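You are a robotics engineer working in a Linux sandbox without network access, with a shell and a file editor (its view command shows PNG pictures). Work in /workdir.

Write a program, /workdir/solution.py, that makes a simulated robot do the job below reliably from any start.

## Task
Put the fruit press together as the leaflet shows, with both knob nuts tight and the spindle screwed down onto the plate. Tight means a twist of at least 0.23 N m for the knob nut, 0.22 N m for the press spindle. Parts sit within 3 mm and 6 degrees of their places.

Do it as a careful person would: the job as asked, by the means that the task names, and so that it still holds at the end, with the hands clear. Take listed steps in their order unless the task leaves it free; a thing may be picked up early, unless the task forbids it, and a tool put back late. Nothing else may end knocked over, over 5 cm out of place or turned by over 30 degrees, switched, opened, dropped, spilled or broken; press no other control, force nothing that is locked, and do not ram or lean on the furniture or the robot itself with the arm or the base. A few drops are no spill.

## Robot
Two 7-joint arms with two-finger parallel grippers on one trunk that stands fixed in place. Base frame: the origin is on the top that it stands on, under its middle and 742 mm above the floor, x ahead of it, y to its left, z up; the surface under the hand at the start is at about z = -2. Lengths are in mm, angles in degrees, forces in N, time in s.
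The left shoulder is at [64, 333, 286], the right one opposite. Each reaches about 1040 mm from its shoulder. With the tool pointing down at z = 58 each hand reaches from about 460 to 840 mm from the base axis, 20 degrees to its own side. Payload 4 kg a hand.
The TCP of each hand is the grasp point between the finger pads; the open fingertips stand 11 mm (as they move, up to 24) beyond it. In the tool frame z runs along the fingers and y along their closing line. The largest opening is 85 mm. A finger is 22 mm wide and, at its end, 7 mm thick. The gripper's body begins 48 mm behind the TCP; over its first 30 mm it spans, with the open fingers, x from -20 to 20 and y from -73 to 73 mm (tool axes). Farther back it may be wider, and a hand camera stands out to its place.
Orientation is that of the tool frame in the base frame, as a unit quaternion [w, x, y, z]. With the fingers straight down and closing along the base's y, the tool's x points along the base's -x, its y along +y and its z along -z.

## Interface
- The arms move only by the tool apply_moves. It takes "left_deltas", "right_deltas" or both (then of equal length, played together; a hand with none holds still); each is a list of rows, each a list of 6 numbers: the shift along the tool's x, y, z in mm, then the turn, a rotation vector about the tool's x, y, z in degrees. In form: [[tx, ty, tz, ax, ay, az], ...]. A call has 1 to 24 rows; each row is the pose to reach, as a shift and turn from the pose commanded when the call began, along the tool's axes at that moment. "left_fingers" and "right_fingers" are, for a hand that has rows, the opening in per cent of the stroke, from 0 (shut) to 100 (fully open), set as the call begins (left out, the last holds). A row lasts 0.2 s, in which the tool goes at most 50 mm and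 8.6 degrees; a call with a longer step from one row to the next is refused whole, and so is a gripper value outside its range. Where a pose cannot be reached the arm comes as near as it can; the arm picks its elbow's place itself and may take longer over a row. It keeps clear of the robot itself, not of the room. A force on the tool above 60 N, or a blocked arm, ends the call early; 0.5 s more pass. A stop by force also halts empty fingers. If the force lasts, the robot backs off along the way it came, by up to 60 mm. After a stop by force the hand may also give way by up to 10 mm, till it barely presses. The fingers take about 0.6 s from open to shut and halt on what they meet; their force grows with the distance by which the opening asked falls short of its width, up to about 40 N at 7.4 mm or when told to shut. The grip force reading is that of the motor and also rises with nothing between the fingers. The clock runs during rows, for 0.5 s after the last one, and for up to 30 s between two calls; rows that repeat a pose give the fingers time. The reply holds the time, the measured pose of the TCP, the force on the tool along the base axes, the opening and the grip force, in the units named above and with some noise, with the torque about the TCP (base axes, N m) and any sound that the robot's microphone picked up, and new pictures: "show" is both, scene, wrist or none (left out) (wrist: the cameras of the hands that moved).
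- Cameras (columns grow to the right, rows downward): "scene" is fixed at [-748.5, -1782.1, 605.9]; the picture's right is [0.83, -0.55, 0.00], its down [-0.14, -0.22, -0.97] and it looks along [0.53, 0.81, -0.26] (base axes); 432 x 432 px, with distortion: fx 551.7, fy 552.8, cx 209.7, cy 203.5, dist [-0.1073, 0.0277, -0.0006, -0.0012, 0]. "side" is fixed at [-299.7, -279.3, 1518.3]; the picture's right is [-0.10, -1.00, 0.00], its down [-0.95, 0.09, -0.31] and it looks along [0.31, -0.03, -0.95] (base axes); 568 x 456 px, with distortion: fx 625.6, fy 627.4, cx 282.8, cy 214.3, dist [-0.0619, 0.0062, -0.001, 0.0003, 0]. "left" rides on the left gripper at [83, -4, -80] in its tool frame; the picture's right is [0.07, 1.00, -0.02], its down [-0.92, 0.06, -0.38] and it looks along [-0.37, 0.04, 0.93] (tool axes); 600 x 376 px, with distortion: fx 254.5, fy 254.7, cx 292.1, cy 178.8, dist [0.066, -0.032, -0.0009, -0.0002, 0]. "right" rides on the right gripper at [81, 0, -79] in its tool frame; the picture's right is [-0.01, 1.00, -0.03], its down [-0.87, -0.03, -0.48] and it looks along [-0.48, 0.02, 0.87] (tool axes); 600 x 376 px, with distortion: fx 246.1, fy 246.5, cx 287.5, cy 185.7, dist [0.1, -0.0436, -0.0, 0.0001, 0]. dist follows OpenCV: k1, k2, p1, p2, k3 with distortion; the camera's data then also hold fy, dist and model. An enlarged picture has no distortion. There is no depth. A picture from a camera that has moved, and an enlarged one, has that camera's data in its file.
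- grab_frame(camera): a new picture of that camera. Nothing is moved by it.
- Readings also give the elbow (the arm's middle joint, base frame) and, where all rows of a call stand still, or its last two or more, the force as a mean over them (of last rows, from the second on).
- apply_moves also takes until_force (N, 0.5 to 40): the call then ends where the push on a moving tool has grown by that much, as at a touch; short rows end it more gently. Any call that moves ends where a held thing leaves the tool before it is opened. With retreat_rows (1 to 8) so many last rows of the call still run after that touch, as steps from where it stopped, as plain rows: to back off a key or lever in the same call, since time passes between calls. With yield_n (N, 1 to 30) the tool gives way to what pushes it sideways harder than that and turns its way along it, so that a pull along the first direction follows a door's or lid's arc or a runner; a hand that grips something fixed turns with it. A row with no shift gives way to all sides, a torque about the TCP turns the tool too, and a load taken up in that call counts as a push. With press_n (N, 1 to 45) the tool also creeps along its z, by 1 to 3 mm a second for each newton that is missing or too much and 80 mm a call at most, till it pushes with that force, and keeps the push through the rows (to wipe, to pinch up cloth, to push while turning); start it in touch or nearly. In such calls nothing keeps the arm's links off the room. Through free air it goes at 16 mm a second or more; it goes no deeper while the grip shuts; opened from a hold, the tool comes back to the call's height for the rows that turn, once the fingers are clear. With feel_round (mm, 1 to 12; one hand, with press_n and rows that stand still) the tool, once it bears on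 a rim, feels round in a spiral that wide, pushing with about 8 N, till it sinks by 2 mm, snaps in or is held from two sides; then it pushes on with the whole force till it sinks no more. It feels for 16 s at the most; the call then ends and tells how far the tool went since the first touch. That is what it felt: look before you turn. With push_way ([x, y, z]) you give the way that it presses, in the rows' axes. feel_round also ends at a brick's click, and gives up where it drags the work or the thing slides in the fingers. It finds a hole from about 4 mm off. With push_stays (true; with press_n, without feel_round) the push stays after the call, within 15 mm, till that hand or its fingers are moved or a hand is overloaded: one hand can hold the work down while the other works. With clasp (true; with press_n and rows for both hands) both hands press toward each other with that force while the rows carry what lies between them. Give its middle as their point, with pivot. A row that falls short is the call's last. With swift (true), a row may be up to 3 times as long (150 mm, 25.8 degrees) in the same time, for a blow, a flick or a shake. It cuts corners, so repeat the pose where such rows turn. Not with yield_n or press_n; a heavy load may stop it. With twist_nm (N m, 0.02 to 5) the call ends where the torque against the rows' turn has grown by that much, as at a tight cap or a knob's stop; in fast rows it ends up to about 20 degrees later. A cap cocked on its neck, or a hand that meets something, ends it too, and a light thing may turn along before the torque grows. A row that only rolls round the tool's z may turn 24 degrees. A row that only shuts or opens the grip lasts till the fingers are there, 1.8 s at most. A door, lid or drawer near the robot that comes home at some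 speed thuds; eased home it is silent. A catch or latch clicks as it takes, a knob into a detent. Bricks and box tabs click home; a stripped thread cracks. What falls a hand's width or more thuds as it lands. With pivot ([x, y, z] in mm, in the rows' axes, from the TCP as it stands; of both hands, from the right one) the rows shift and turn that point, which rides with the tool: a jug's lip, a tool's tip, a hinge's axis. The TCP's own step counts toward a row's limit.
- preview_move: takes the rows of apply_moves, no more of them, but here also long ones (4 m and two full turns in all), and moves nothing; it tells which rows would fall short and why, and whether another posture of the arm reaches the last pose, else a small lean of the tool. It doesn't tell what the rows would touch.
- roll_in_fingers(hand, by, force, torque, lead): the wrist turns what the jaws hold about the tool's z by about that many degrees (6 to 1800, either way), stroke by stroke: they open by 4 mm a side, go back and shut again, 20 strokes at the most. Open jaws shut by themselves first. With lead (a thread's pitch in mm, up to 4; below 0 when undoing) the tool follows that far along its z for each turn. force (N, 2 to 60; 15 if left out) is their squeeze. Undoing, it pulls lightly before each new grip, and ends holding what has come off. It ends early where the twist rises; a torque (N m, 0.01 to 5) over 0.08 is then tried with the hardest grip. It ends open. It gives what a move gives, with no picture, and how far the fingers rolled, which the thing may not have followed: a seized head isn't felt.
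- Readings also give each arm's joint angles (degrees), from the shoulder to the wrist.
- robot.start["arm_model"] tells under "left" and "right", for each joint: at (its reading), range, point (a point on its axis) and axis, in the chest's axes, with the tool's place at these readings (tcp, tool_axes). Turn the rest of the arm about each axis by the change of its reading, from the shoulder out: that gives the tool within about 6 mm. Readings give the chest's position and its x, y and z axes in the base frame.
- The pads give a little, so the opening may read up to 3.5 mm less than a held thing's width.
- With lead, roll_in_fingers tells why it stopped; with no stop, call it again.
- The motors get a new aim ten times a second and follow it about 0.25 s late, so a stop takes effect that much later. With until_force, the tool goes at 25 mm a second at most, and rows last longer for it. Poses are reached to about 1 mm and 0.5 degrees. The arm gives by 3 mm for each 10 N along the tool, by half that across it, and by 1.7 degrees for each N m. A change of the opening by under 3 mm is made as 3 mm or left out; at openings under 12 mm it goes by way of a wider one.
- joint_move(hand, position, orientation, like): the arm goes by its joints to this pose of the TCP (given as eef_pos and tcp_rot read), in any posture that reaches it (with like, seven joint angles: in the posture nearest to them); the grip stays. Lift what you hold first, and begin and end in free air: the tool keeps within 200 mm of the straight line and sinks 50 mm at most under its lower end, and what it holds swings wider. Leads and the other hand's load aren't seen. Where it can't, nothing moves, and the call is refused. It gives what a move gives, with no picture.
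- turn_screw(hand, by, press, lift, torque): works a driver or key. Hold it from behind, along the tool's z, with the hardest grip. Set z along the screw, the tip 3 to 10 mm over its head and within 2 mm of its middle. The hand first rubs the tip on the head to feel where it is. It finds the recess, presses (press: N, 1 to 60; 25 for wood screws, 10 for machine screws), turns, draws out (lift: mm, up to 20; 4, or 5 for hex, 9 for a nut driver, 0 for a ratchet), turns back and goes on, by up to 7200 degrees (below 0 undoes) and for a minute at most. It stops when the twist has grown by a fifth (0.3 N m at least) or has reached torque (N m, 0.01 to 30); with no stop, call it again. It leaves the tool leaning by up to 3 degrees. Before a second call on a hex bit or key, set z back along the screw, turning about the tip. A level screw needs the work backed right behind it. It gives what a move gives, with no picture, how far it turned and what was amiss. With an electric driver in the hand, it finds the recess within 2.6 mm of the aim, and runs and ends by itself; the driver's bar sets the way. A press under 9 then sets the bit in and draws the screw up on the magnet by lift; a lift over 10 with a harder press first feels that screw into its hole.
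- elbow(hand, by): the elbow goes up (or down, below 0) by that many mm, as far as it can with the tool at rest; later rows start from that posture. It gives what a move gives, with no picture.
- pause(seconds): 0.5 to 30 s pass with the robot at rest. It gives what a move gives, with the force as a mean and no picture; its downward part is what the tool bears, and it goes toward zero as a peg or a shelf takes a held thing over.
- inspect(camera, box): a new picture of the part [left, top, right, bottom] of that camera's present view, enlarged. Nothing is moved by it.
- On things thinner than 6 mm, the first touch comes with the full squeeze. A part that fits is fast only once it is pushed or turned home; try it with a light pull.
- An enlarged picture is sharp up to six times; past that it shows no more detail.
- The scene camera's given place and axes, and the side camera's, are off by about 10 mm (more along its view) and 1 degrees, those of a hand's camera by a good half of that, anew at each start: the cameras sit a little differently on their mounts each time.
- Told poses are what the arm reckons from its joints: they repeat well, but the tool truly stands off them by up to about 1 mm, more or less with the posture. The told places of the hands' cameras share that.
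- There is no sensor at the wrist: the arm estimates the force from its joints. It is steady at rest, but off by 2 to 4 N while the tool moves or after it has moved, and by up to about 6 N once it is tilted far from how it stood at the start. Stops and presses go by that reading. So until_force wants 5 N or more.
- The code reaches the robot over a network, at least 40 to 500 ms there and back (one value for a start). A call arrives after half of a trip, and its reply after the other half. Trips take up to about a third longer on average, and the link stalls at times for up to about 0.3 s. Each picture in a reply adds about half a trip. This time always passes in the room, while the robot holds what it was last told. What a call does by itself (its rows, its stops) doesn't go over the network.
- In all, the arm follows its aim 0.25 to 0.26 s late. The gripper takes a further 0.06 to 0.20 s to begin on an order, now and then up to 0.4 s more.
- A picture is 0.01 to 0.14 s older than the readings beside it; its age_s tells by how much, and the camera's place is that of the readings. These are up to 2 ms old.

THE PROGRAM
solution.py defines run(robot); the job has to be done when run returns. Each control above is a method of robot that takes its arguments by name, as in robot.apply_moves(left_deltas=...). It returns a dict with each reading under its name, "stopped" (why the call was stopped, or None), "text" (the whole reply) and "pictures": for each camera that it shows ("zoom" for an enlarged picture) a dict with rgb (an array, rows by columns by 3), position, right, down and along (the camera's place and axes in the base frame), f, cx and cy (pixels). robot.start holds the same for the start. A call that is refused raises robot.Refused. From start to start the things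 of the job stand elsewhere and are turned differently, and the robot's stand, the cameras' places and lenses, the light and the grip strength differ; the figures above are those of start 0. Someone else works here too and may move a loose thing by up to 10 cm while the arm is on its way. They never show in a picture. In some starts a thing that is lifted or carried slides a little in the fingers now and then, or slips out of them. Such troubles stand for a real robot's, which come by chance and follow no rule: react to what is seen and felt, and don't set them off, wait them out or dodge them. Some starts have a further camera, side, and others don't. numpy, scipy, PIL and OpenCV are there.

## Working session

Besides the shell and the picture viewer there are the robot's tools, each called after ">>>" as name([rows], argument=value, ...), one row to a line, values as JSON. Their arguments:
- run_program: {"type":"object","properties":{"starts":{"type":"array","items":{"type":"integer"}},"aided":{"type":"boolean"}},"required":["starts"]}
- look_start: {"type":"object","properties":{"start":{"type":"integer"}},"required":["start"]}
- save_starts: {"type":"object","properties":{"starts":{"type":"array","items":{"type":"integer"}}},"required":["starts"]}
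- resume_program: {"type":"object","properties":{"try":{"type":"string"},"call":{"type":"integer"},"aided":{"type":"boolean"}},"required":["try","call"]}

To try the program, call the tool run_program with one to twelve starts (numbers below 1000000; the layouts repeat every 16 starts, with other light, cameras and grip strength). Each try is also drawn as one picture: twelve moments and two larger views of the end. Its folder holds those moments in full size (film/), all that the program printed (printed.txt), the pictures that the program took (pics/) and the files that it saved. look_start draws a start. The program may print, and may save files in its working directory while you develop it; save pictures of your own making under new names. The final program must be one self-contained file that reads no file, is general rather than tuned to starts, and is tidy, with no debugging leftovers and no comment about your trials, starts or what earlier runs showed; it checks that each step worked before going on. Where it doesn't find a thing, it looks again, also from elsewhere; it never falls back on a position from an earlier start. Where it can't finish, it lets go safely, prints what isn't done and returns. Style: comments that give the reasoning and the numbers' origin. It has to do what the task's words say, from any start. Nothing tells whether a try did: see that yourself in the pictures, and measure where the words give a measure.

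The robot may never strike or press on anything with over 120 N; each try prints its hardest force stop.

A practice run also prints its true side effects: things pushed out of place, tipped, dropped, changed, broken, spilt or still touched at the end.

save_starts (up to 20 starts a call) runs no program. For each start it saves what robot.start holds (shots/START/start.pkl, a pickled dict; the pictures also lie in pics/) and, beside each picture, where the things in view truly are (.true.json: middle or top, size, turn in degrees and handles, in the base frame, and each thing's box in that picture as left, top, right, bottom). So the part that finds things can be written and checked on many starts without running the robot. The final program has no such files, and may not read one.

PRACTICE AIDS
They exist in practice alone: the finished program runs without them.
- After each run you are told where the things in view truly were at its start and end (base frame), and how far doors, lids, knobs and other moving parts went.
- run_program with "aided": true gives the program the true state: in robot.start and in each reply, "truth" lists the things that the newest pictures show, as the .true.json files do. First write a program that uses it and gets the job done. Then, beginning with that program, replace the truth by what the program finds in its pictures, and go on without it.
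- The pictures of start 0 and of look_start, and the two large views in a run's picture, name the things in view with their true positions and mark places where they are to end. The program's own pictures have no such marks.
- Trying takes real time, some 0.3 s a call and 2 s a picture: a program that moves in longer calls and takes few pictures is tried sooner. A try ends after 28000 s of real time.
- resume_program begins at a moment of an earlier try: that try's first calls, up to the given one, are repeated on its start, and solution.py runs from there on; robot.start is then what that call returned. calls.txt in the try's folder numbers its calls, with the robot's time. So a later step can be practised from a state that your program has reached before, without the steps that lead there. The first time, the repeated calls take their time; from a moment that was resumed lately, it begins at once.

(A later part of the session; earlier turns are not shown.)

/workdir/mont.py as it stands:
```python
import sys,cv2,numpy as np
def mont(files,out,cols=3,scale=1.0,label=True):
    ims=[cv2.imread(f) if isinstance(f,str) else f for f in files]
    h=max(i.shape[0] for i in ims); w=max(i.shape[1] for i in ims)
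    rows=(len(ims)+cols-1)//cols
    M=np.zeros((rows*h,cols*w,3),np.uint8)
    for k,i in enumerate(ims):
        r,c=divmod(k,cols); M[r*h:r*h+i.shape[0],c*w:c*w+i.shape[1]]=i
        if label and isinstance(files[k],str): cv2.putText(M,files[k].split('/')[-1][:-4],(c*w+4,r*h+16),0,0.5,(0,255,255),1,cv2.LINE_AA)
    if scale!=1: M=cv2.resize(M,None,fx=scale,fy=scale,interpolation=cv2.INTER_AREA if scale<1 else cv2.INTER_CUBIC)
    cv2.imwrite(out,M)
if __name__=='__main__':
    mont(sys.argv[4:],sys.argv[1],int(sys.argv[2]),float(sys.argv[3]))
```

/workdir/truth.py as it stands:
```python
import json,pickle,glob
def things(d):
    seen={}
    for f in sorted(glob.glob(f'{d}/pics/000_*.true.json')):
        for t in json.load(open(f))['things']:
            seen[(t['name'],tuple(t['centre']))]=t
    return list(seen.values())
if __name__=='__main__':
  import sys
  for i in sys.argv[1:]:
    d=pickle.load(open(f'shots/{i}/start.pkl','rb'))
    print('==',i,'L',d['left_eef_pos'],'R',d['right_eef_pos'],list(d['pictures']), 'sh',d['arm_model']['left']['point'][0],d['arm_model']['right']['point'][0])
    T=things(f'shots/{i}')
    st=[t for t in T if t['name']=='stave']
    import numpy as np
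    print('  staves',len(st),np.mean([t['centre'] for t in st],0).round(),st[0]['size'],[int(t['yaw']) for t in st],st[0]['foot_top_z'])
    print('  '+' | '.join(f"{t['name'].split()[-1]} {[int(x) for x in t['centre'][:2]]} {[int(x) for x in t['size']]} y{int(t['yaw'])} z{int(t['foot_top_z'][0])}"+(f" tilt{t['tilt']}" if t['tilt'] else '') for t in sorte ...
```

>>> run_program(starts=[4,13], aided=true)

```text
start 4: the program ran to its end; ended at 61 s after 25 calls; force stops 0; side effects: none; picture: runs/008_start4/film.png
truly, at the start (base frame, mm): stave ring middle [606.0, -631.0, 10.0], turned -62.0 degrees; stave middle [197.0, -514.0, 60.0], turned 131.0 degrees; stave middle [228.0, -550.0, 60.0], turned 131.0 degrees; stave middle [259.0, -586.0, 60.0], turned 131.0 degrees; stave middle [291.0, -622.0, 60.0], turned 131.0 degrees; stave middle [242.0, -475.0, 60.0], turned -49.0 degrees; stave middle [273.0, -511.0, 60.0], turned -49.0 degrees; stave middle [305.0, -547.0, 60.0], turned -49.0 degrees; stave middle [336.0, -584.0, 60.0], turned -49.0 degrees; iron hoop middle [247.0, -42.0, 10.0], turned -10.0 degrees; pressing plate middle [146.0, 89.0, 49.0], turned -25.0 degrees; cross beam middle [121.0, -203.0, 15.0], turned -50.0 degrees; knob nut middle [115.0, -4.0, 8.0], turned -67.0 degrees; knob nut middle [69.0, 43.0, 8.0], turned -64.0 degrees; press spindle middle [538.0, -379.0, 51.0], turned 144.0 degrees; leaflet middle [560.0, -97.0, 125.0], turned -44.0 degrees
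truly, at the end (base frame, mm): stave ring middle [606.0, -631.0, 10.0], turned -62.0 degrees; stave middle [197.0, -514.0, 60.0], turned 131.0 degrees; stave middle [228.0, -550.0, 60.0], turned 131.0 degrees; stave middle [259.0, -586.0, 60.0], turned 131.0 degrees; stave middle [291.0, -622.0, 60.0], turned 131.0 degrees; stave middle [242.0, -475.0, 60.0], turned -49.0 degrees; stave middle [273.0, -511.0, 60.0], turned -49.0 degrees; stave middle [305.0, -547.0, 60.0], turned -49.0 degrees; stave middle [336.0, -584.0, 60.0], turned -49.0 degrees; iron hoop middle [247.0, -42.0, 10.0], turned -10.0 degrees; pressing plate middle [146.0, 89.0, 49.0], turned -25.0 degrees; cross beam middle [121.0, -203.0, 15.0], turned -50.0 degrees; knob nut middle [115.0, -4.0, 8.0], turned -67.0 degrees; knob nut middle [69.0, 43.0, 8.0], turned -64.0 degrees; press spindle middle [538.0, -379.0, 51.0], turned 144.0 degrees; juice funnel middle [253.0, 394.0, 63.0], turned -55.0 degrees
6.9 [[53.7, -0.3, -1.4, 89.8, 0.2, 90.5, 140.0], [18.2, -0.7, 18.2, 90.2, 0.3, 90.7, -139.9]]
[[50.9, -0.3, -3.9, 89.8, 0.0, 90.4, -139.7], [20.6, -1.2, 20.3, 90.6, 0.5, 90.2, 139.6]]
[[24.4, -1.1, 24.4, 90.5, 0.2, 90.5, 139.9], [42.4, 0.2, -12.3, 89.3, 0.0, 90.7, -139.7]]

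start 13: the program ran to its end; ended at 74 s after 25 calls; force stops 0; side effects: none; picture: runs/008_start13/film.png
truly, at the start (base frame, mm): stave ring middle [611.0, 359.0, 8.0], turned -158.0 degrees; stave middle [151.0, 300.0, 57.0], turned 70.0 degrees; stave middle [135.0, 256.0, 57.0], turned 70.0 degrees; stave middle [119.0, 211.0, 57.0], turned 70.0 degrees; stave middle [103.0, 167.0, 57.0], turned 73.0 degrees; stave middle [206.0, 280.0, 57.0], turned -110.0 degrees; stave middle [190.0, 236.0, 57.0], turned -110.0 degrees; stave middle [174.0, 191.0, 57.0], turned -110.0 degrees; stave middle [158.0, 147.0, 57.0], turned -110.0 degrees; iron hoop middle [116.0, -191.0, 8.0], turned -171.0 degrees; pressing plate middle [679.0, 495.0, 46.0], turned -103.0 degrees; cross beam middle [405.0, 526.0, 12.0], turned -143.0 degrees; knob nut middle [591.0, 575.0, 6.0], turned -139.0 degrees; knob nut middle [582.0, 687.0, 6.0], turned -178.0 degrees; press spindle middle [314.0, 67.0, 48.0], turned -64.0 degrees; spindle block middle [314.0, 67.0, 17.0], turned -166.0 degrees
truly, at the end (base frame, mm): stave ring middle [611.0, 359.0, 8.0], turned -158.0 degrees; stave middle [151.0, 300.0, 57.0], turned 70.0 degrees; stave middle [135.0, 256.0, 57.0], turned 70.0 degrees; stave middle [119.0, 211.0, 57.0], turned 70.0 degrees; stave middle [103.0, 167.0, 57.0], turned 73.0 degrees; stave middle [206.0, 280.0, 57.0], turned -110.0 degrees; stave middle [190.0, 236.0, 57.0], turned -110.0 degrees; stave middle [174.0, 191.0, 57.0], turned -110.0 degrees; stave middle [158.0, 147.0, 57.0], turned -110.0 degrees; iron hoop middle [116.0, -191.0, 8.0], turned -171.0 degrees; pressing plate middle [679.0, 495.0, 46.0], turned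 -103.0 degrees; cross beam middle [405.0, 526.0, 12.0], turned -143.0 degrees; knob nut middle [591.0, 575.0, 6.0], turned -139.0 degrees; knob nut middle [582.0, 687.0, 6.0], turned -178.0 degrees; press spindle middle [314.0, 67.0, 48.0], turned -64.0 degrees; spindle block middle [314.0, 67.0, 17.0], turned -166.0 degrees
19.9 [[23.9, 0.6, -31.1, 89.0, 0.5, 90.5, -139.8], [9.4, -0.6, 9.6, 90.1, -0.1, 90.4, -139.6]]
[[16.6, 0.8, -38.3, 88.8, 0.4, 90.6, 140.1], [11.4, -0.8, 11.7, 90.2, -0.1, 90.5, 140.3]]
[[-10.7, -0.3, -10.7, 89.8, 0.2, 90.3, -140.1], [34.9, 0.1, -19.7, 89.5, -0.1, 90.3, -139.6]]
```

>>> run_program(starts=[0,1,2,3,5,6,7,8,9,11,12,14], aided=true)

```text
start 0: the program ran to its end; ended at 70 s after 25 calls; force stops 0; side effects: none; picture: runs/009_start0/film.png
truly, at the start (base frame, mm): stave ring middle [199.0, -766.0, 9.0], turned -91.0 degrees; stave middle [139.0, -482.0, 57.0], turned 49.0 degrees; stave middle [108.0, -518.0, 57.0], turned 49.0 degrees; stave middle [78.0, -553.0, 57.0], turned 49.0 degrees; stave middle [48.0, -588.0, 57.0], turned 49.0 degrees; stave middle [183.0, -520.0, 57.0], turned -128.0 degrees; stave middle [152.0, -555.0, 57.0], turned -131.0 degrees; stave middle [122.0, -591.0, 57.0], turned -131.0 degrees; stave middle [92.0, -626.0, 57.0], turned -131.0 degrees; iron hoop middle [304.0, -48.0, 8.0], turned -105.0 degrees; pressing plate middle [340.0, 133.0, 46.0], turned -63.0 degrees; cross beam middle [122.0, -67.0, 13.0], turned -95.0 degrees; knob nut middle [155.0, 217.0, 6.0], turned -84.0 degrees; knob nut middle [258.0, 179.0, 6.0], turned -114.0 degrees; press spindle middle [293.0, -550.0, 48.0], turned 132.0 degrees; leaflet middle [498.0, -239.0, 138.0], turned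 -90.0 degrees
truly, at the end (base frame, mm): stave ring middle [199.0, -766.0, 9.0], turned -91.0 degrees; stave middle [139.0, -482.0, 57.0], turned 49.0 degrees; stave middle [108.0, -518.0, 57.0], turned 49.0 degrees; stave middle [78.0, -553.0, 57.0], turned 49.0 degrees; stave middle [48.0, -588.0, 57.0], turned 49.0 degrees; stave middle [183.0, -520.0, 57.0], turned -128.0 degrees; stave middle [152.0, -555.0, 57.0], turned -131.0 degrees; stave middle [122.0, -591.0, 57.0], turned -131.0 degrees; stave middle [92.0, -626.0, 57.0], turned -131.0 degrees; iron hoop middle [304.0, -48.0, 8.0], turned -105.0 degrees; pressing plate middle [340.0, 133.0, 46.0], turned -63.0 degrees; cross beam middle [122.0, -67.0, 13.0], turned -95.0 degrees; knob nut middle [155.0, 217.0, 6.0], turned -84.0 degrees; knob nut middle [258.0, 179.0, 6.0], turned -114.0 degrees; press spindle middle [293.0, -550.0, 48.0], turned 132.0 degrees; spindle block middle [293.0, -550.0, 18.0], turned -88.0 degrees
8.9 [[53.2, -0.5, -1.4, 90.0, -0.2, 90.3, 140.6], [-21.3, 0.3, -21.0, 89.3, 0.1, 90.5, -139.8]]
[[51.8, -0.4, -2.9, 89.9, -0.1, 90.3, -139.7], [-22.0, 0.4, -21.7, 89.2, 0.1, 90.6, 140.3]]
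[[26.7, -1.2, 26.6, 90.6, 0.4, 90.5, 139.8], [14.8, 1.0, -40.5, 88.7, 0.7, 90.6, -140.1]]

start 1: the program ran to its end; ended at 77 s after 25 calls; force stops 0; side effects: none; picture: runs/009_start1/film.png
truly, at the start (base frame, mm): stave ring middle [388.0, 478.0, 9.0], turned -101.0 degrees; stave middle [185.0, 157.0, 60.0], turned 84.0 degrees; stave middle [180.0, 108.0, 60.0], turned 84.0 degrees; stave middle [174.0, 58.0, 60.0], turned 84.0 degrees; stave middle [169.0, 8.0, 60.0], turned 84.0 degrees; stave middle [247.0, 151.0, 60.0], turned -93.0 degrees; stave middle [242.0, 101.0, 60.0], turned -96.0 degrees; stave middle [236.0, 51.0, 60.0], turned -96.0 degrees; stave middle [231.0, 2.0, 60.0], turned -96.0 degrees; iron hoop middle [260.0, -170.0, 9.0], turned -117.0 degrees; pressing plate middle [465.0, 614.0, 49.0], turned -110.0 degrees; cross beam middle [213.0, 472.0, 13.0], turned -93.0 degrees; knob nut middle [272.0, 742.0, 7.0], turned -132.0 degrees; knob nut middle [356.0, 618.0, 7.0], turned -106.0 degrees; press spindle middle [447.0, -36.0, 51.0], turned 121.0 degrees; spindle block middle [447.0, -35.0, 18.0], turned -115.0 degrees
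truly, at the end (base frame, mm): stave ring middle [388.0, 478.0, 9.0], turned -101.0 degrees; stave middle [185.0, 157.0, 60.0], turned 84.0 degrees; stave middle [180.0, 108.0, 60.0], turned 84.0 degrees; stave middle [174.0, 58.0, 60.0], turned 84.0 degrees; stave middle [169.0, 8.0, 60.0], turned 84.0 degrees; stave middle [247.0, 151.0, 60.0], turned -93.0 degrees; stave middle [242.0, 101.0, 60.0], turned -96.0 degrees; stave middle [236.0, 51.0, 60.0], turned -96.0 degrees; stave middle [231.0, 2.0, 60.0], turned -96.0 degrees; iron hoop middle [260.0, -170.0, 9.0], turned -117.0 degrees; pressing plate middle [465.0, 614.0, 49.0], turned -110.0 degrees; cross beam middle [213.0, 472.0, 13.0], turned -93.0 degrees; knob nut middle [272.0, 742.0, 7.0], turned -132.0 degrees; knob nut middle [356.0, 618.0, 7.0], turned -106.0 degrees; press spindle middle [447.0, -36.0, 51.0], turned 121.0 degrees; stave rack middle [208.0, 79.0, 8.0], turned -96.0 degrees
19.8 [[61.4, -0.6, 6.4, 89.9, 0.1, 90.5, -139.8], [10.1, -0.5, 10.2, 90.0, 0.1, 90.6, -139.6]]
[[59.3, -0.5, 4.7, 90.0, -0.1, 90.4, 140.5], [12.0, -0.8, 12.0, 90.3, 0.2, 90.4, 140.1]]
[[25.7, -1.4, 25.2, 90.7, 0.8, 90.3, -140.7], [35.2, 0.3, -19.7, 89.2, 0.3, 90.5, -140.0]]

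start 2: the program ran to its end; ended at 77 s after 25 calls; force stops 0; side effects: none; picture: runs/009_start2/film.png
truly, at the start (base frame, mm): stave ring middle [361.0, 482.0, 10.0], turned -93.0 degrees; stave middle [199.0, 136.0, 59.0], turned 47.0 degrees; stave middle [166.0, 101.0, 59.0], turned 47.0 degrees; stave middle [133.0, 66.0, 59.0], turned 50.0 degrees; stave middle [100.0, 31.0, 59.0], turned 42.0 degrees; stave middle [242.0, 95.0, 59.0], turned -133.0 degrees; stave middle [209.0, 60.0, 59.0], turned -133.0 degrees; stave middle [176.0, 25.0, 59.0], turned -133.0 degrees; stave middle [144.0, -10.0, 59.0], turned -133.0 degrees; iron hoop middle [334.0, -195.0, 9.0], turned -114.0 degrees; pressing plate middle [521.0, 636.0, 48.0], turned -102.0 degrees; cross beam middle [194.0, 442.0, 14.0], turned -97.0 degrees; knob nut middle [238.0, 705.0, 8.0], turned -90.0 degrees; knob nut middle [430.0, 670.0, 8.0], turned -83.0 degrees; press spindle middle [498.0, -45.0, 51.0], turned 33.0 degrees; spindle block middle [498.0, -45.0, 19.0], turned -115.0 degrees
truly, at the end (base frame, mm): stave ring middle [361.0, 482.0, 10.0], turned -93.0 degrees; stave middle [199.0, 136.0, 59.0], turned 47.0 degrees; stave middle [166.0, 101.0, 59.0], turned 47.0 degrees; stave middle [133.0, 66.0, 59.0], turned 50.0 degrees; stave middle [100.0, 31.0, 59.0], turned 42.0 degrees; stave middle [242.0, 95.0, 59.0], turned -133.0 degrees; stave middle [209.0, 60.0, 59.0], turned -133.0 degrees; stave middle [176.0, 25.0, 59.0], turned -133.0 degrees; stave middle [144.0, -10.0, 59.0], turned -133.0 degrees; iron hoop middle [334.0, -195.0, 9.0], turned -114.0 degrees; pressing plate middle [521.0, 636.0, 48.0], turned -102.0 degrees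; cross beam middle [194.0, 442.0, 14.0], turned -97.0 degrees; knob nut middle [238.0, 705.0, 8.0], turned -90.0 degrees; knob nut middle [430.0, 670.0, 8.0], turned -83.0 degrees; press spindle middle [498.0, -45.0, 51.0], turned 33.0 degrees; stave rack middle [171.0, 63.0, 9.0], turned -133.0 degrees
19.1 [[56.6, -0.4, 1.6, 89.9, 0.1, 90.6, -139.9], [12.3, -0.8, 12.4, 90.3, 0.1, 90.3, -139.8]]
[[49.6, -0.1, -4.9, 89.6, -0.2, 90.6, 140.6], [14.7, -0.7, 14.6, 90.1, 0.4, 90.6, 139.8]]
[[16.7, -0.6, 16.8, 90.1, 0.1, 90.8, -140.0], [37.7, 0.2, -17.1, 89.3, 0.2, 90.6, -139.8]]

start 3: the program ran to its end; ended at 74 s after 25 calls; force stops 0; side effects: none; picture: runs/009_start3/film.png
truly, at the start (base frame, mm): stave ring middle [328.0, 536.0, 8.0], turned -80.0 degrees; stave middle [126.0, 158.0, 59.0], turned 90.0 degrees; stave middle [126.0, 109.0, 59.0], turned 90.0 degrees; stave middle [126.0, 60.0, 59.0], turned 90.0 degrees; stave middle [125.0, 12.0, 59.0], turned 90.0 degrees; stave middle [187.0, 158.0, 59.0], turned -91.0 degrees; stave middle [187.0, 109.0, 59.0], turned -90.0 degrees; stave middle [187.0, 60.0, 59.0], turned -90.0 degrees; stave middle [186.0, 11.0, 59.0], turned -90.0 degrees; iron hoop middle [198.0, -107.0, 8.0], turned -79.0 degrees; pressing plate middle [388.0, 660.0, 47.0], turned -96.0 degrees; cross beam middle [120.0, 592.0, 13.0], turned -99.0 degrees; knob nut middle [199.0, 781.0, 6.0], turned -71.0 degrees; knob nut middle [311.0, 777.0, 6.0], turned -99.0 degrees; press spindle middle [468.0, 46.0, 50.0], turned 52.0 degrees; spindle block middle [468.0, 46.0, 17.0], turned -77.0 degrees
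truly, at the end (base frame, mm): stave ring middle [328.0, 536.0, 8.0], turned -80.0 degrees; stave middle [126.0, 158.0, 59.0], turned 90.0 degrees; stave middle [126.0, 109.0, 59.0], turned 90.0 degrees; stave middle [126.0, 60.0, 59.0], turned 90.0 degrees; stave middle [125.0, 12.0, 59.0], turned 90.0 degrees; stave middle [187.0, 158.0, 59.0], turned -91.0 degrees; stave middle [187.0, 109.0, 59.0], turned -90.0 degrees; stave middle [187.0, 60.0, 59.0], turned -90.0 degrees; stave middle [186.0, 11.0, 59.0], turned -90.0 degrees; iron hoop middle [198.0, -107.0, 8.0], turned -79.0 degrees; pressing plate middle [388.0, 660.0, 47.0], turned -96.0 degrees; cross beam middle [120.0, 592.0, 13.0], turned -99.0 degrees; knob nut middle [199.0, 781.0, 6.0], turned -71.0 degrees; knob nut middle [311.0, 777.0, 6.0], turned -99.0 degrees; press spindle middle [468.0, 46.0, 50.0], turned 52.0 degrees; stave rack middle [156.0, 85.0, 8.0], turned -90.0 degrees
21.4 [[27.5, 0.7, -27.3, 89.0, 0.2, 90.7, -139.7], [9.8, -0.8, 10.0, 90.3, -0.1, 90.3, -139.6]]
[[21.9, 0.7, -33.0, 88.9, 0.3, 90.5, 140.2], [12.0, -0.5, 12.0, 90.0, 0.2, 90.7, 140.1]]
[[-5.2, -0.2, -5.0, 89.7, 0.1, 90.4, -139.9], [35.3, 0.2, -19.3, 89.4, 0.0, 90.4, -139.5]]

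start 5: the program ran to its end; ended at 68 s after 25 calls; force stops 0; side effects: none; picture: runs/009_start5/film.png
truly, at the start (base frame, mm): stave ring middle [270.0, -593.0, 3.0], turned -67.0 degrees; stave middle [182.0, -312.0, 52.0], turned 97.0 degrees; stave middle [188.0, -359.0, 52.0], turned 100.0 degrees; stave middle [194.0, -407.0, 52.0], turned 97.0 degrees; stave middle [200.0, -455.0, 52.0], turned 97.0 degrees; stave middle [242.0, -304.0, 52.0], turned -83.0 degrees; stave middle [248.0, -352.0, 52.0], turned -83.0 degrees; stave middle [254.0, -400.0, 52.0], turned -83.0 degrees; stave middle [260.0, -447.0, 52.0], turned -83.0 degrees; iron hoop middle [329.0, 95.0, 2.0], turned -63.0 degrees; pressing plate middle [504.0, -349.0, 41.0], turned -81.0 degrees; cross beam middle [149.0, 52.0, 7.0], turned -65.0 degrees; knob nut middle [146.0, 295.0, 0.0], turned -95.0 degrees; knob nut middle [226.0, 196.0, 0.0], turned -85.0 degrees; press spindle middle [300.0, 255.0, 43.0], turned -97.0 degrees; leaflet middle [573.0, -3.0, 129.0], turned -72.0 degrees
truly, at the end (base frame, mm): stave ring middle [270.0, -593.0, 3.0], turned -67.0 degrees; stave middle [182.0, -312.0, 52.0], turned 97.0 degrees; stave middle [188.0, -359.0, 52.0], turned 100.0 degrees; stave middle [194.0, -407.0, 52.0], turned 97.0 degrees; stave middle [200.0, -455.0, 52.0], turned 97.0 degrees; stave middle [242.0, -304.0, 52.0], turned -83.0 degrees; stave middle [248.0, -352.0, 52.0], turned -83.0 degrees; stave middle [254.0, -400.0, 52.0], turned -83.0 degrees; stave middle [260.0, -447.0, 52.0], turned -83.0 degrees; iron hoop middle [329.0, 95.0, 2.0], turned -63.0 degrees; pressing plate middle [504.0, -349.0, 41.0], turned -81.0 degrees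; cross beam middle [149.0, 52.0, 7.0], turned -65.0 degrees; knob nut middle [146.0, 295.0, 0.0], turned -95.0 degrees; knob nut middle [226.0, 196.0, 0.0], turned -85.0 degrees; press spindle middle [300.0, 255.0, 43.0], turned -97.0 degrees; spindle block middle [300.0, 255.0, 12.0], turned -75.0 degrees
9.0 [[52.8, -0.2, -2.0, 89.8, 0.0, 90.6, 140.1], [7.3, -0.6, 7.5, 90.1, 0.0, 90.5, -140.0]]
[[50.8, -0.4, -4.2, 89.8, 0.2, 90.4, -139.7], [9.0, -0.6, 8.9, 90.0, 0.2, 90.5, 139.8]]
[[25.2, -1.1, 25.0, 90.5, 0.5, 90.5, 139.7], [32.1, 0.4, -23.0, 89.1, 0.4, 90.6, -140.1]]

start 6: the program ran to its end; ended at 74 s after 25 calls; force stops 0; side effects: none; picture: runs/009_start6/film.png
truly, at the start (base frame, mm): stave ring middle [257.0, 508.0, 1.0], turned -121.0 degrees; stave middle [154.0, 137.0, 50.0], turned 99.0 degrees; stave middle [161.0, 90.0, 50.0], turned 98.0 degrees; stave middle [168.0, 43.0, 50.0], turned 98.0 degrees; stave middle [175.0, -4.0, 50.0], turned 98.0 degrees; stave middle [213.0, 145.0, 50.0], turned -82.0 degrees; stave middle [219.0, 98.0, 50.0], turned -82.0 degrees; stave middle [226.0, 52.0, 50.0], turned -82.0 degrees; stave middle [233.0, 5.0, 50.0], turned -82.0 degrees; iron hoop middle [219.0, -133.0, 0.0], turned -80.0 degrees; pressing plate middle [452.0, 149.0, 39.0], turned -103.0 degrees; cross beam middle [66.0, 529.0, 5.0], turned -72.0 degrees; knob nut middle [154.0, 655.0, -1.0], turned -85.0 degrees; knob nut middle [195.0, 814.0, -1.0], turned -88.0 degrees; press spindle middle [364.0, 757.0, 41.0], turned 106.0 degrees; stave rack middle [194.0, 71.0, 0.0], turned -82.0 degrees
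truly, at the end (base frame, mm): stave ring middle [257.0, 508.0, 1.0], turned -121.0 degrees; stave middle [154.0, 137.0, 50.0], turned 99.0 degrees; stave middle [161.0, 90.0, 50.0], turned 98.0 degrees; stave middle [168.0, 43.0, 50.0], turned 98.0 degrees; stave middle [175.0, -4.0, 50.0], turned 98.0 degrees; stave middle [213.0, 145.0, 50.0], turned -82.0 degrees; stave middle [219.0, 98.0, 50.0], turned -82.0 degrees; stave middle [226.0, 52.0, 50.0], turned -82.0 degrees; stave middle [233.0, 5.0, 50.0], turned -82.0 degrees; iron hoop middle [219.0, -133.0, 0.0], turned -80.0 degrees; pressing plate middle [452.0, 149.0, 39.0], turned -103.0 degrees; cross beam middle [66.0, 529.0, 5.0], turned -72.0 degrees; knob nut middle [154.0, 655.0, -1.0], turned -85.0 degrees; knob nut middle [195.0, 814.0, -1.0], turned -88.0 degrees; press spindle middle [364.0, 757.0, 41.0], turned 106.0 degrees; stave rack middle [194.0, 71.0, 0.0], turned -82.0 degrees
20.4 [[18.8, 0.8, -36.3, 88.8, 0.6, 90.6, -139.9], [12.8, -0.6, 13.2, 90.1, 0.0, 90.5, -139.5]]
[[9.9, 1.3, -45.3, 88.6, 0.9, 90.6, 139.9], [14.9, -0.7, 15.0, 90.2, 0.1, 90.6, 140.2]]
[[-15.8, 0.1, -15.7, 89.4, 0.2, 90.5, -139.8], [37.9, 0.0, -16.9, 89.5, 0.1, 90.4, -139.8]]

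start 7: the program ran to its end; ended at 64 s after 25 calls; force stops 0; side effects: none; picture: runs/009_start7/film.png
truly, at the start (base frame, mm): stave ring middle [352.0, 54.0, 9.0], turned -104.0 degrees; stave middle [177.0, -310.0, 58.0], turned 141.0 degrees; stave middle [214.0, -340.0, 58.0], turned 141.0 degrees; stave middle [251.0, -370.0, 58.0], turned 141.0 degrees; stave middle [287.0, -400.0, 58.0], turned 141.0 degrees; stave middle [214.0, -264.0, 58.0], turned -39.0 degrees; stave middle [251.0, -294.0, 58.0], turned -39.0 degrees; stave middle [288.0, -324.0, 58.0], turned -39.0 degrees; stave middle [325.0, -353.0, 58.0], turned -39.0 degrees; iron hoop middle [323.0, -559.0, 9.0], turned -64.0 degrees; pressing plate middle [318.0, 266.0, 47.0], turned -96.0 degrees; cross beam middle [126.0, -34.0, 13.0], turned -69.0 degrees; knob nut middle [136.0, 201.0, 7.0], turned -50.0 degrees; knob nut middle [188.0, 212.0, 7.0], turned -121.0 degrees; press spindle middle [441.0, -430.0, 49.0], turned -33.0 degrees; leaflet middle [633.0, -95.0, 136.0], turned -79.0 degrees
truly, at the end (base frame, mm): stave ring middle [352.0, 54.0, 9.0], turned -104.0 degrees; stave middle [177.0, -310.0, 58.0], turned 141.0 degrees; stave middle [214.0, -340.0, 58.0], turned 141.0 degrees; stave middle [251.0, -370.0, 58.0], turned 141.0 degrees; stave middle [287.0, -400.0, 58.0], turned 141.0 degrees; stave middle [214.0, -264.0, 58.0], turned -39.0 degrees; stave middle [251.0, -294.0, 58.0], turned -39.0 degrees; stave middle [288.0, -324.0, 58.0], turned -39.0 degrees; stave middle [325.0, -353.0, 58.0], turned -39.0 degrees; iron hoop middle [323.0, -559.0, 9.0], turned -64.0 degrees; pressing plate middle [318.0, 266.0, 47.0], turned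 -96.0 degrees; cross beam middle [126.0, -34.0, 13.0], turned -69.0 degrees; knob nut middle [136.0, 201.0, 7.0], turned -50.0 degrees; knob nut middle [188.0, 212.0, 7.0], turned -121.0 degrees; press spindle middle [441.0, -430.0, 49.0], turned -33.0 degrees
6.4 [[53.5, -0.2, -1.3, 89.7, 0.0, 90.6, 140.0], [14.1, -0.9, 14.0, 90.3, 0.3, 90.4, -140.0]]
[[51.5, -0.3, -3.1, 89.8, -0.1, 90.4, -139.5], [16.5, -1.0, 16.5, 90.4, 0.2, 90.3, 140.0]]
[[26.6, -1.2, 26.3, 90.6, 0.6, 90.5, 139.8], [39.7, 0.0, -15.1, 89.5, 0.1, 90.5, -139.8]]

start 8: the program ran to its end; ended at 62 s after 25 calls; force stops 0; side effects: none; picture: runs/009_start8/film.png
truly, at the start (base frame, mm): stave ring middle [322.0, 58.0, 3.0], turned -86.0 degrees; stave middle [230.0, -349.0, 51.0], turned 84.0 degrees; stave middle [225.0, -395.0, 51.0], turned 84.0 degrees; stave middle [221.0, -441.0, 51.0], turned 80.0 degrees; stave middle [216.0, -487.0, 51.0], turned 84.0 degrees; stave middle [288.0, -355.0, 51.0], turned -96.0 degrees; stave middle [283.0, -401.0, 51.0], turned -96.0 degrees; stave middle [278.0, -447.0, 51.0], turned -96.0 degrees; stave middle [274.0, -493.0, 51.0], turned -96.0 degrees; iron hoop middle [414.0, -638.0, 3.0], turned -47.0 degrees; pressing plate middle [336.0, 247.0, 40.0], turned -30.0 degrees; cross beam middle [108.0, 28.0, 7.0], turned -80.0 degrees; knob nut middle [214.0, 224.0, 1.0], turned -53.0 degrees; knob nut middle [301.0, 355.0, 1.0], turned -95.0 degrees; press spindle middle [409.0, -445.0, 42.0], turned 148.0 degrees; leaflet middle [613.0, -226.0, 126.0], turned -97.0 degrees
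truly, at the end (base frame, mm): stave ring middle [322.0, 58.0, 3.0], turned -86.0 degrees; stave middle [230.0, -349.0, 51.0], turned 84.0 degrees; stave middle [225.0, -395.0, 51.0], turned 84.0 degrees; stave middle [221.0, -441.0, 51.0], turned 80.0 degrees; stave middle [216.0, -487.0, 51.0], turned 84.0 degrees; stave middle [288.0, -355.0, 51.0], turned -96.0 degrees; stave middle [283.0, -401.0, 51.0], turned -96.0 degrees; stave middle [278.0, -447.0, 51.0], turned -96.0 degrees; stave middle [274.0, -493.0, 51.0], turned -96.0 degrees; iron hoop middle [414.0, -638.0, 3.0], turned -47.0 degrees; pressing plate middle [336.0, 247.0, 40.0], turned -30.0 degrees; cross beam middle [108.0, 28.0, 7.0], turned -80.0 degrees; knob nut middle [214.0, 224.0, 1.0], turned -53.0 degrees; knob nut middle [301.0, 355.0, 1.0], turned -95.0 degrees; press spindle middle [409.0, -445.0, 42.0], turned 148.0 degrees; stave rack middle [252.0, -421.0, 3.0], turned -96.0 degrees
7.3 [[50.2, -0.4, -4.3, 89.8, -0.2, 90.4, 140.5], [-14.8, 0.3, -14.6, 89.2, 0.1, 90.7, -139.9]]
[[48.1, -0.2, -6.6, 89.7, -0.1, 90.5, -139.7], [-15.1, 0.0, -14.8, 89.6, 0.0, 90.3, 140.1]]
[[22.7, -1.0, 22.7, 90.4, 0.3, 90.6, 140.0], [16.2, 0.5, -38.4, 89.1, 0.3, 90.3, -139.7]]

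start 9: the program ran to its end; ended at 59 s after 25 calls; force stops 0; side effects: none; picture: runs/009_start9/film.png
truly, at the start (base frame, mm): stave ring middle [379.0, 36.0, 3.0], turned -91.0 degrees; stave middle [176.0, -386.0, 53.0], turned 125.0 degrees; stave middle [204.0, -426.0, 53.0], turned 125.0 degrees; stave middle [233.0, -466.0, 53.0], turned 125.0 degrees; stave middle [261.0, -506.0, 53.0], turned 125.0 degrees; stave middle [226.0, -351.0, 53.0], turned -55.0 degrees; stave middle [254.0, -391.0, 53.0], turned -55.0 degrees; stave middle [282.0, -431.0, 53.0], turned -55.0 degrees; stave middle [310.0, -471.0, 53.0], turned -55.0 degrees; iron hoop middle [329.0, -674.0, 2.0], turned -105.0 degrees; pressing plate middle [377.0, -381.0, 42.0], turned -69.0 degrees; cross beam middle [198.0, 20.0, 7.0], turned -88.0 degrees; knob nut middle [96.0, 177.0, 0.0], turned -120.0 degrees; knob nut middle [225.0, 289.0, 0.0], turned -86.0 degrees; press spindle middle [463.0, 188.0, 44.0], turned -138.0 degrees; leaflet middle [617.0, -234.0, 123.0], turned -95.0 degrees
truly, at the end (base frame, mm): stave ring middle [379.0, 36.0, 3.0], turned -91.0 degrees; stave middle [176.0, -386.0, 53.0], turned 125.0 degrees; stave middle [204.0, -426.0, 53.0], turned 125.0 degrees; stave middle [233.0, -466.0, 53.0], turned 125.0 degrees; stave middle [261.0, -506.0, 53.0], turned 125.0 degrees; stave middle [226.0, -351.0, 53.0], turned -55.0 degrees; stave middle [254.0, -391.0, 53.0], turned -55.0 degrees; stave middle [282.0, -431.0, 53.0], turned -55.0 degrees; stave middle [310.0, -471.0, 53.0], turned -55.0 degrees; iron hoop middle [329.0, -674.0, 2.0], turned -105.0 degrees; pressing plate middle [377.0, -381.0, 42.0], turned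 -69.0 degrees; cross beam middle [198.0, 20.0, 7.0], turned -88.0 degrees; knob nut middle [96.0, 177.0, 0.0], turned -120.0 degrees; knob nut middle [225.0, 289.0, 0.0], turned -86.0 degrees; press spindle middle [463.0, 188.0, 44.0], turned -138.0 degrees; spindle block middle [463.0, 188.0, 12.0], turned -67.0 degrees
7.6 [[50.9, -0.4, -3.9, 89.9, 0.0, 90.3, 140.0], [15.1, -0.8, 15.1, 90.2, 0.2, 90.4, -139.9]]
[[43.8, -0.1, -10.8, 89.6, -0.1, 90.4, -139.6], [14.9, -0.6, 15.1, 90.1, 0.0, 90.7, 140.2]]
[[17.1, -0.9, 17.1, 90.3, 0.2, 90.4, 140.0], [37.7, 0.0, -17.0, 89.6, 0.0, 90.2, -139.8]]

start 11: the program ran to its end; ended at 70 s after 25 calls; force stops 0; side effects: none; picture: runs/009_start11/film.png
truly, at the start (base frame, mm): stave ring middle [232.0, -472.0, 5.0], turned -61.0 degrees; stave middle [191.0, -167.0, 53.0], turned 102.0 degrees; stave middle [200.0, -212.0, 53.0], turned 102.0 degrees; stave middle [209.0, -257.0, 53.0], turned 102.0 degrees; stave middle [219.0, -303.0, 53.0], turned 102.0 degrees; stave middle [247.0, -155.0, 53.0], turned -78.0 degrees; stave middle [257.0, -200.0, 53.0], turned -78.0 degrees; stave middle [266.0, -246.0, 53.0], turned -78.0 degrees; stave middle [276.0, -291.0, 53.0], turned -78.0 degrees; iron hoop middle [411.0, 219.0, 4.0], turned -39.0 degrees; pressing plate middle [364.0, 338.0, 42.0], turned -100.0 degrees; cross beam middle [127.0, 122.0, 9.0], turned -77.0 degrees; knob nut middle [167.0, 274.0, 2.0], turned -90.0 degrees; knob nut middle [111.0, 403.0, 2.0], turned -98.0 degrees; press spindle middle [437.0, -336.0, 44.0], turned 177.0 degrees; leaflet middle [602.0, -152.0, 130.0], turned -83.0 degrees
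truly, at the end (base frame, mm): stave ring middle [232.0, -472.0, 5.0], turned -61.0 degrees; stave middle [191.0, -167.0, 53.0], turned 102.0 degrees; stave middle [200.0, -212.0, 53.0], turned 102.0 degrees; stave middle [209.0, -257.0, 53.0], turned 102.0 degrees; stave middle [219.0, -303.0, 53.0], turned 102.0 degrees; stave middle [247.0, -155.0, 53.0], turned -78.0 degrees; stave middle [257.0, -200.0, 53.0], turned -78.0 degrees; stave middle [266.0, -246.0, 53.0], turned -78.0 degrees; stave middle [276.0, -291.0, 53.0], turned -78.0 degrees; iron hoop middle [411.0, 219.0, 4.0], turned -39.0 degrees; pressing plate middle [364.0, 338.0, 42.0], turned -100.0 degrees; cross beam middle [127.0, 122.0, 9.0], turned -77.0 degrees; knob nut middle [167.0, 274.0, 2.0], turned -90.0 degrees; knob nut middle [111.0, 403.0, 2.0], turned -98.0 degrees; press spindle middle [437.0, -336.0, 44.0], turned 177.0 degrees
18.8 [[49.1, -0.1, -5.9, 89.6, 0.1, 90.6, 140.2], [21.4, -1.2, 21.3, 90.6, 0.4, 90.3, -139.9]]
[[48.1, -0.1, -6.9, 89.6, 0.2, 90.6, -139.9], [24.0, -0.9, 24.1, 90.2, 0.2, 90.8, 140.2]]
[[21.1, -1.0, 21.0, 90.4, 0.3, 90.5, 139.8], [44.1, 0.0, -10.6, 89.5, 0.0, 90.6, -139.8]]

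start 12: the program ran to its end; ended at 61 s after 25 calls; force stops 0; side effects: none; picture: runs/009_start12/film.png
truly, at the start (base frame, mm): stave ring middle [268.0, 15.0, 9.0], turned -57.0 degrees; stave middle [236.0, -441.0, 59.0], turned 120.0 degrees; stave middle [260.0, -482.0, 59.0], turned 116.0 degrees; stave middle [283.0, -524.0, 59.0], turned 123.0 degrees; stave middle [307.0, -566.0, 59.0], turned 120.0 degrees; stave middle [288.0, -411.0, 59.0], turned -60.0 degrees; stave middle [312.0, -453.0, 59.0], turned -60.0 degrees; stave middle [336.0, -494.0, 59.0], turned -60.0 degrees; stave middle [359.0, -536.0, 59.0], turned -60.0 degrees; iron hoop middle [497.0, -674.0, 9.0], turned -78.0 degrees; pressing plate middle [142.0, 160.0, 48.0], turned -35.0 degrees; cross beam middle [111.0, -226.0, 13.0], turned -52.0 degrees; knob nut middle [90.0, 95.0, 7.0], turned -35.0 degrees; knob nut middle [-29.0, 94.0, 7.0], turned -90.0 degrees; press spindle middle [600.0, -340.0, 50.0], turned 79.0 degrees; leaflet middle [556.0, 89.0, 136.0], turned -51.0 degrees
truly, at the end (base frame, mm): stave ring middle [268.0, 15.0, 9.0], turned -57.0 degrees; stave middle [236.0, -441.0, 59.0], turned 120.0 degrees; stave middle [260.0, -482.0, 59.0], turned 116.0 degrees; stave middle [283.0, -524.0, 59.0], turned 123.0 degrees; stave middle [307.0, -566.0, 59.0], turned 120.0 degrees; stave middle [288.0, -411.0, 59.0], turned -60.0 degrees; stave middle [312.0, -453.0, 59.0], turned -60.0 degrees; stave middle [336.0, -494.0, 59.0], turned -60.0 degrees; stave middle [359.0, -536.0, 59.0], turned -60.0 degrees; iron hoop middle [497.0, -674.0, 9.0], turned -78.0 degrees; pressing plate middle [142.0, 160.0, 48.0], turned -35.0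 degrees; cross beam middle [111.0, -226.0, 13.0], turned -52.0 degrees; knob nut middle [90.0, 95.0, 7.0], turned -35.0 degrees; knob nut middle [-29.0, 94.0, 7.0], turned -90.0 degrees; press spindle middle [600.0, -340.0, 50.0], turned 79.0 degrees; juice funnel middle [274.0, 461.0, 61.0], turned -53.0 degrees
7.4 [[48.2, -0.2, -6.5, 89.8, 0.0, 90.4, 140.1], [10.9, -0.5, 11.0, 90.0, 0.1, 90.6, -139.8]]
[[41.8, 0.2, -13.2, 89.3, 0.2, 90.8, -139.9], [11.3, -0.7, 11.4, 90.2, 0.2, 90.5, 139.9]]
[[15.4, -0.7, 15.5, 90.2, 0.2, 90.6, 140.0], [34.9, 0.3, -19.8, 89.3, 0.1, 90.5, -139.9]]

start 14: the program ran to its end; ended at 62 s after 25 calls; force stops 0; side effects: none; picture: runs/009_start14/film.png
truly, at the start (base frame, mm): stave ring middle [247.0, 12.0, 5.0], turned -63.0 degrees; stave middle [329.0, -418.0, 53.0], turned 111.0 degrees; stave middle [345.0, -461.0, 53.0], turned 111.0 degrees; stave middle [361.0, -504.0, 53.0], turned 111.0 degrees; stave middle [378.0, -548.0, 53.0], turned 111.0 degrees; stave middle [383.0, -397.0, 53.0], turned -69.0 degrees; stave middle [399.0, -440.0, 53.0], turned -69.0 degrees; stave middle [415.0, -484.0, 53.0], turned -69.0 degrees; stave middle [432.0, -527.0, 53.0], turned -69.0 degrees; iron hoop middle [533.0, -665.0, 5.0], turned -76.0 degrees; pressing plate middle [125.0, 178.0, 42.0], turned -58.0 degrees; cross beam middle [126.0, -153.0, 9.0], turned -57.0 degrees; knob nut middle [82.0, 6.0, 3.0], turned -56.0 degrees; knob nut middle [44.0, 166.0, 3.0], turned -82.0 degrees; press spindle middle [531.0, -324.0, 44.0], turned 50.0 degrees; leaflet middle [611.0, -46.0, 137.0], turned -49.0 degrees
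truly, at the end (base frame, mm): stave ring middle [247.0, 12.0, 5.0], turned -63.0 degrees; stave middle [329.0, -418.0, 53.0], turned 111.0 degrees; stave middle [345.0, -461.0, 53.0], turned 111.0 degrees; stave middle [361.0, -504.0, 53.0], turned 111.0 degrees; stave middle [378.0, -548.0, 53.0], turned 111.0 degrees; stave middle [383.0, -397.0, 53.0], turned -69.0 degrees; stave middle [399.0, -440.0, 53.0], turned -69.0 degrees; stave middle [415.0, -484.0, 53.0], turned -69.0 degrees; stave middle [432.0, -527.0, 53.0], turned -69.0 degrees; iron hoop middle [533.0, -665.0, 5.0], turned -76.0 degrees; pressing plate middle [125.0, 178.0, 42.0], turned -58.0 degrees; cross beam middle [126.0, -153.0, 9.0], turned -57.0 degrees; knob nut middle [82.0, 6.0, 3.0], turned -56.0 degrees; knob nut middle [44.0, 166.0, 3.0], turned -82.0 degrees; press spindle middle [531.0, -324.0, 44.0], turned 50.0 degrees; juice funnel middle [286.0, 456.0, 61.0], turned -55.0 degrees
6.8 [[51.6, -0.3, -3.2, 89.7, 0.0, 90.5, 140.1], [5.2, -0.5, 5.4, 90.0, 0.1, 90.5, -139.7]]
[[51.3, -0.3, -3.7, 89.8, 0.2, 90.4, -139.8], [0.8, -0.5, 1.0, 89.9, -0.1, 90.5, 140.1]]
[[25.7, -1.1, 25.5, 90.5, 0.5, 90.6, 139.7], [26.0, 0.4, -28.8, 89.1, 0.3, 90.5, -139.8]]
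```

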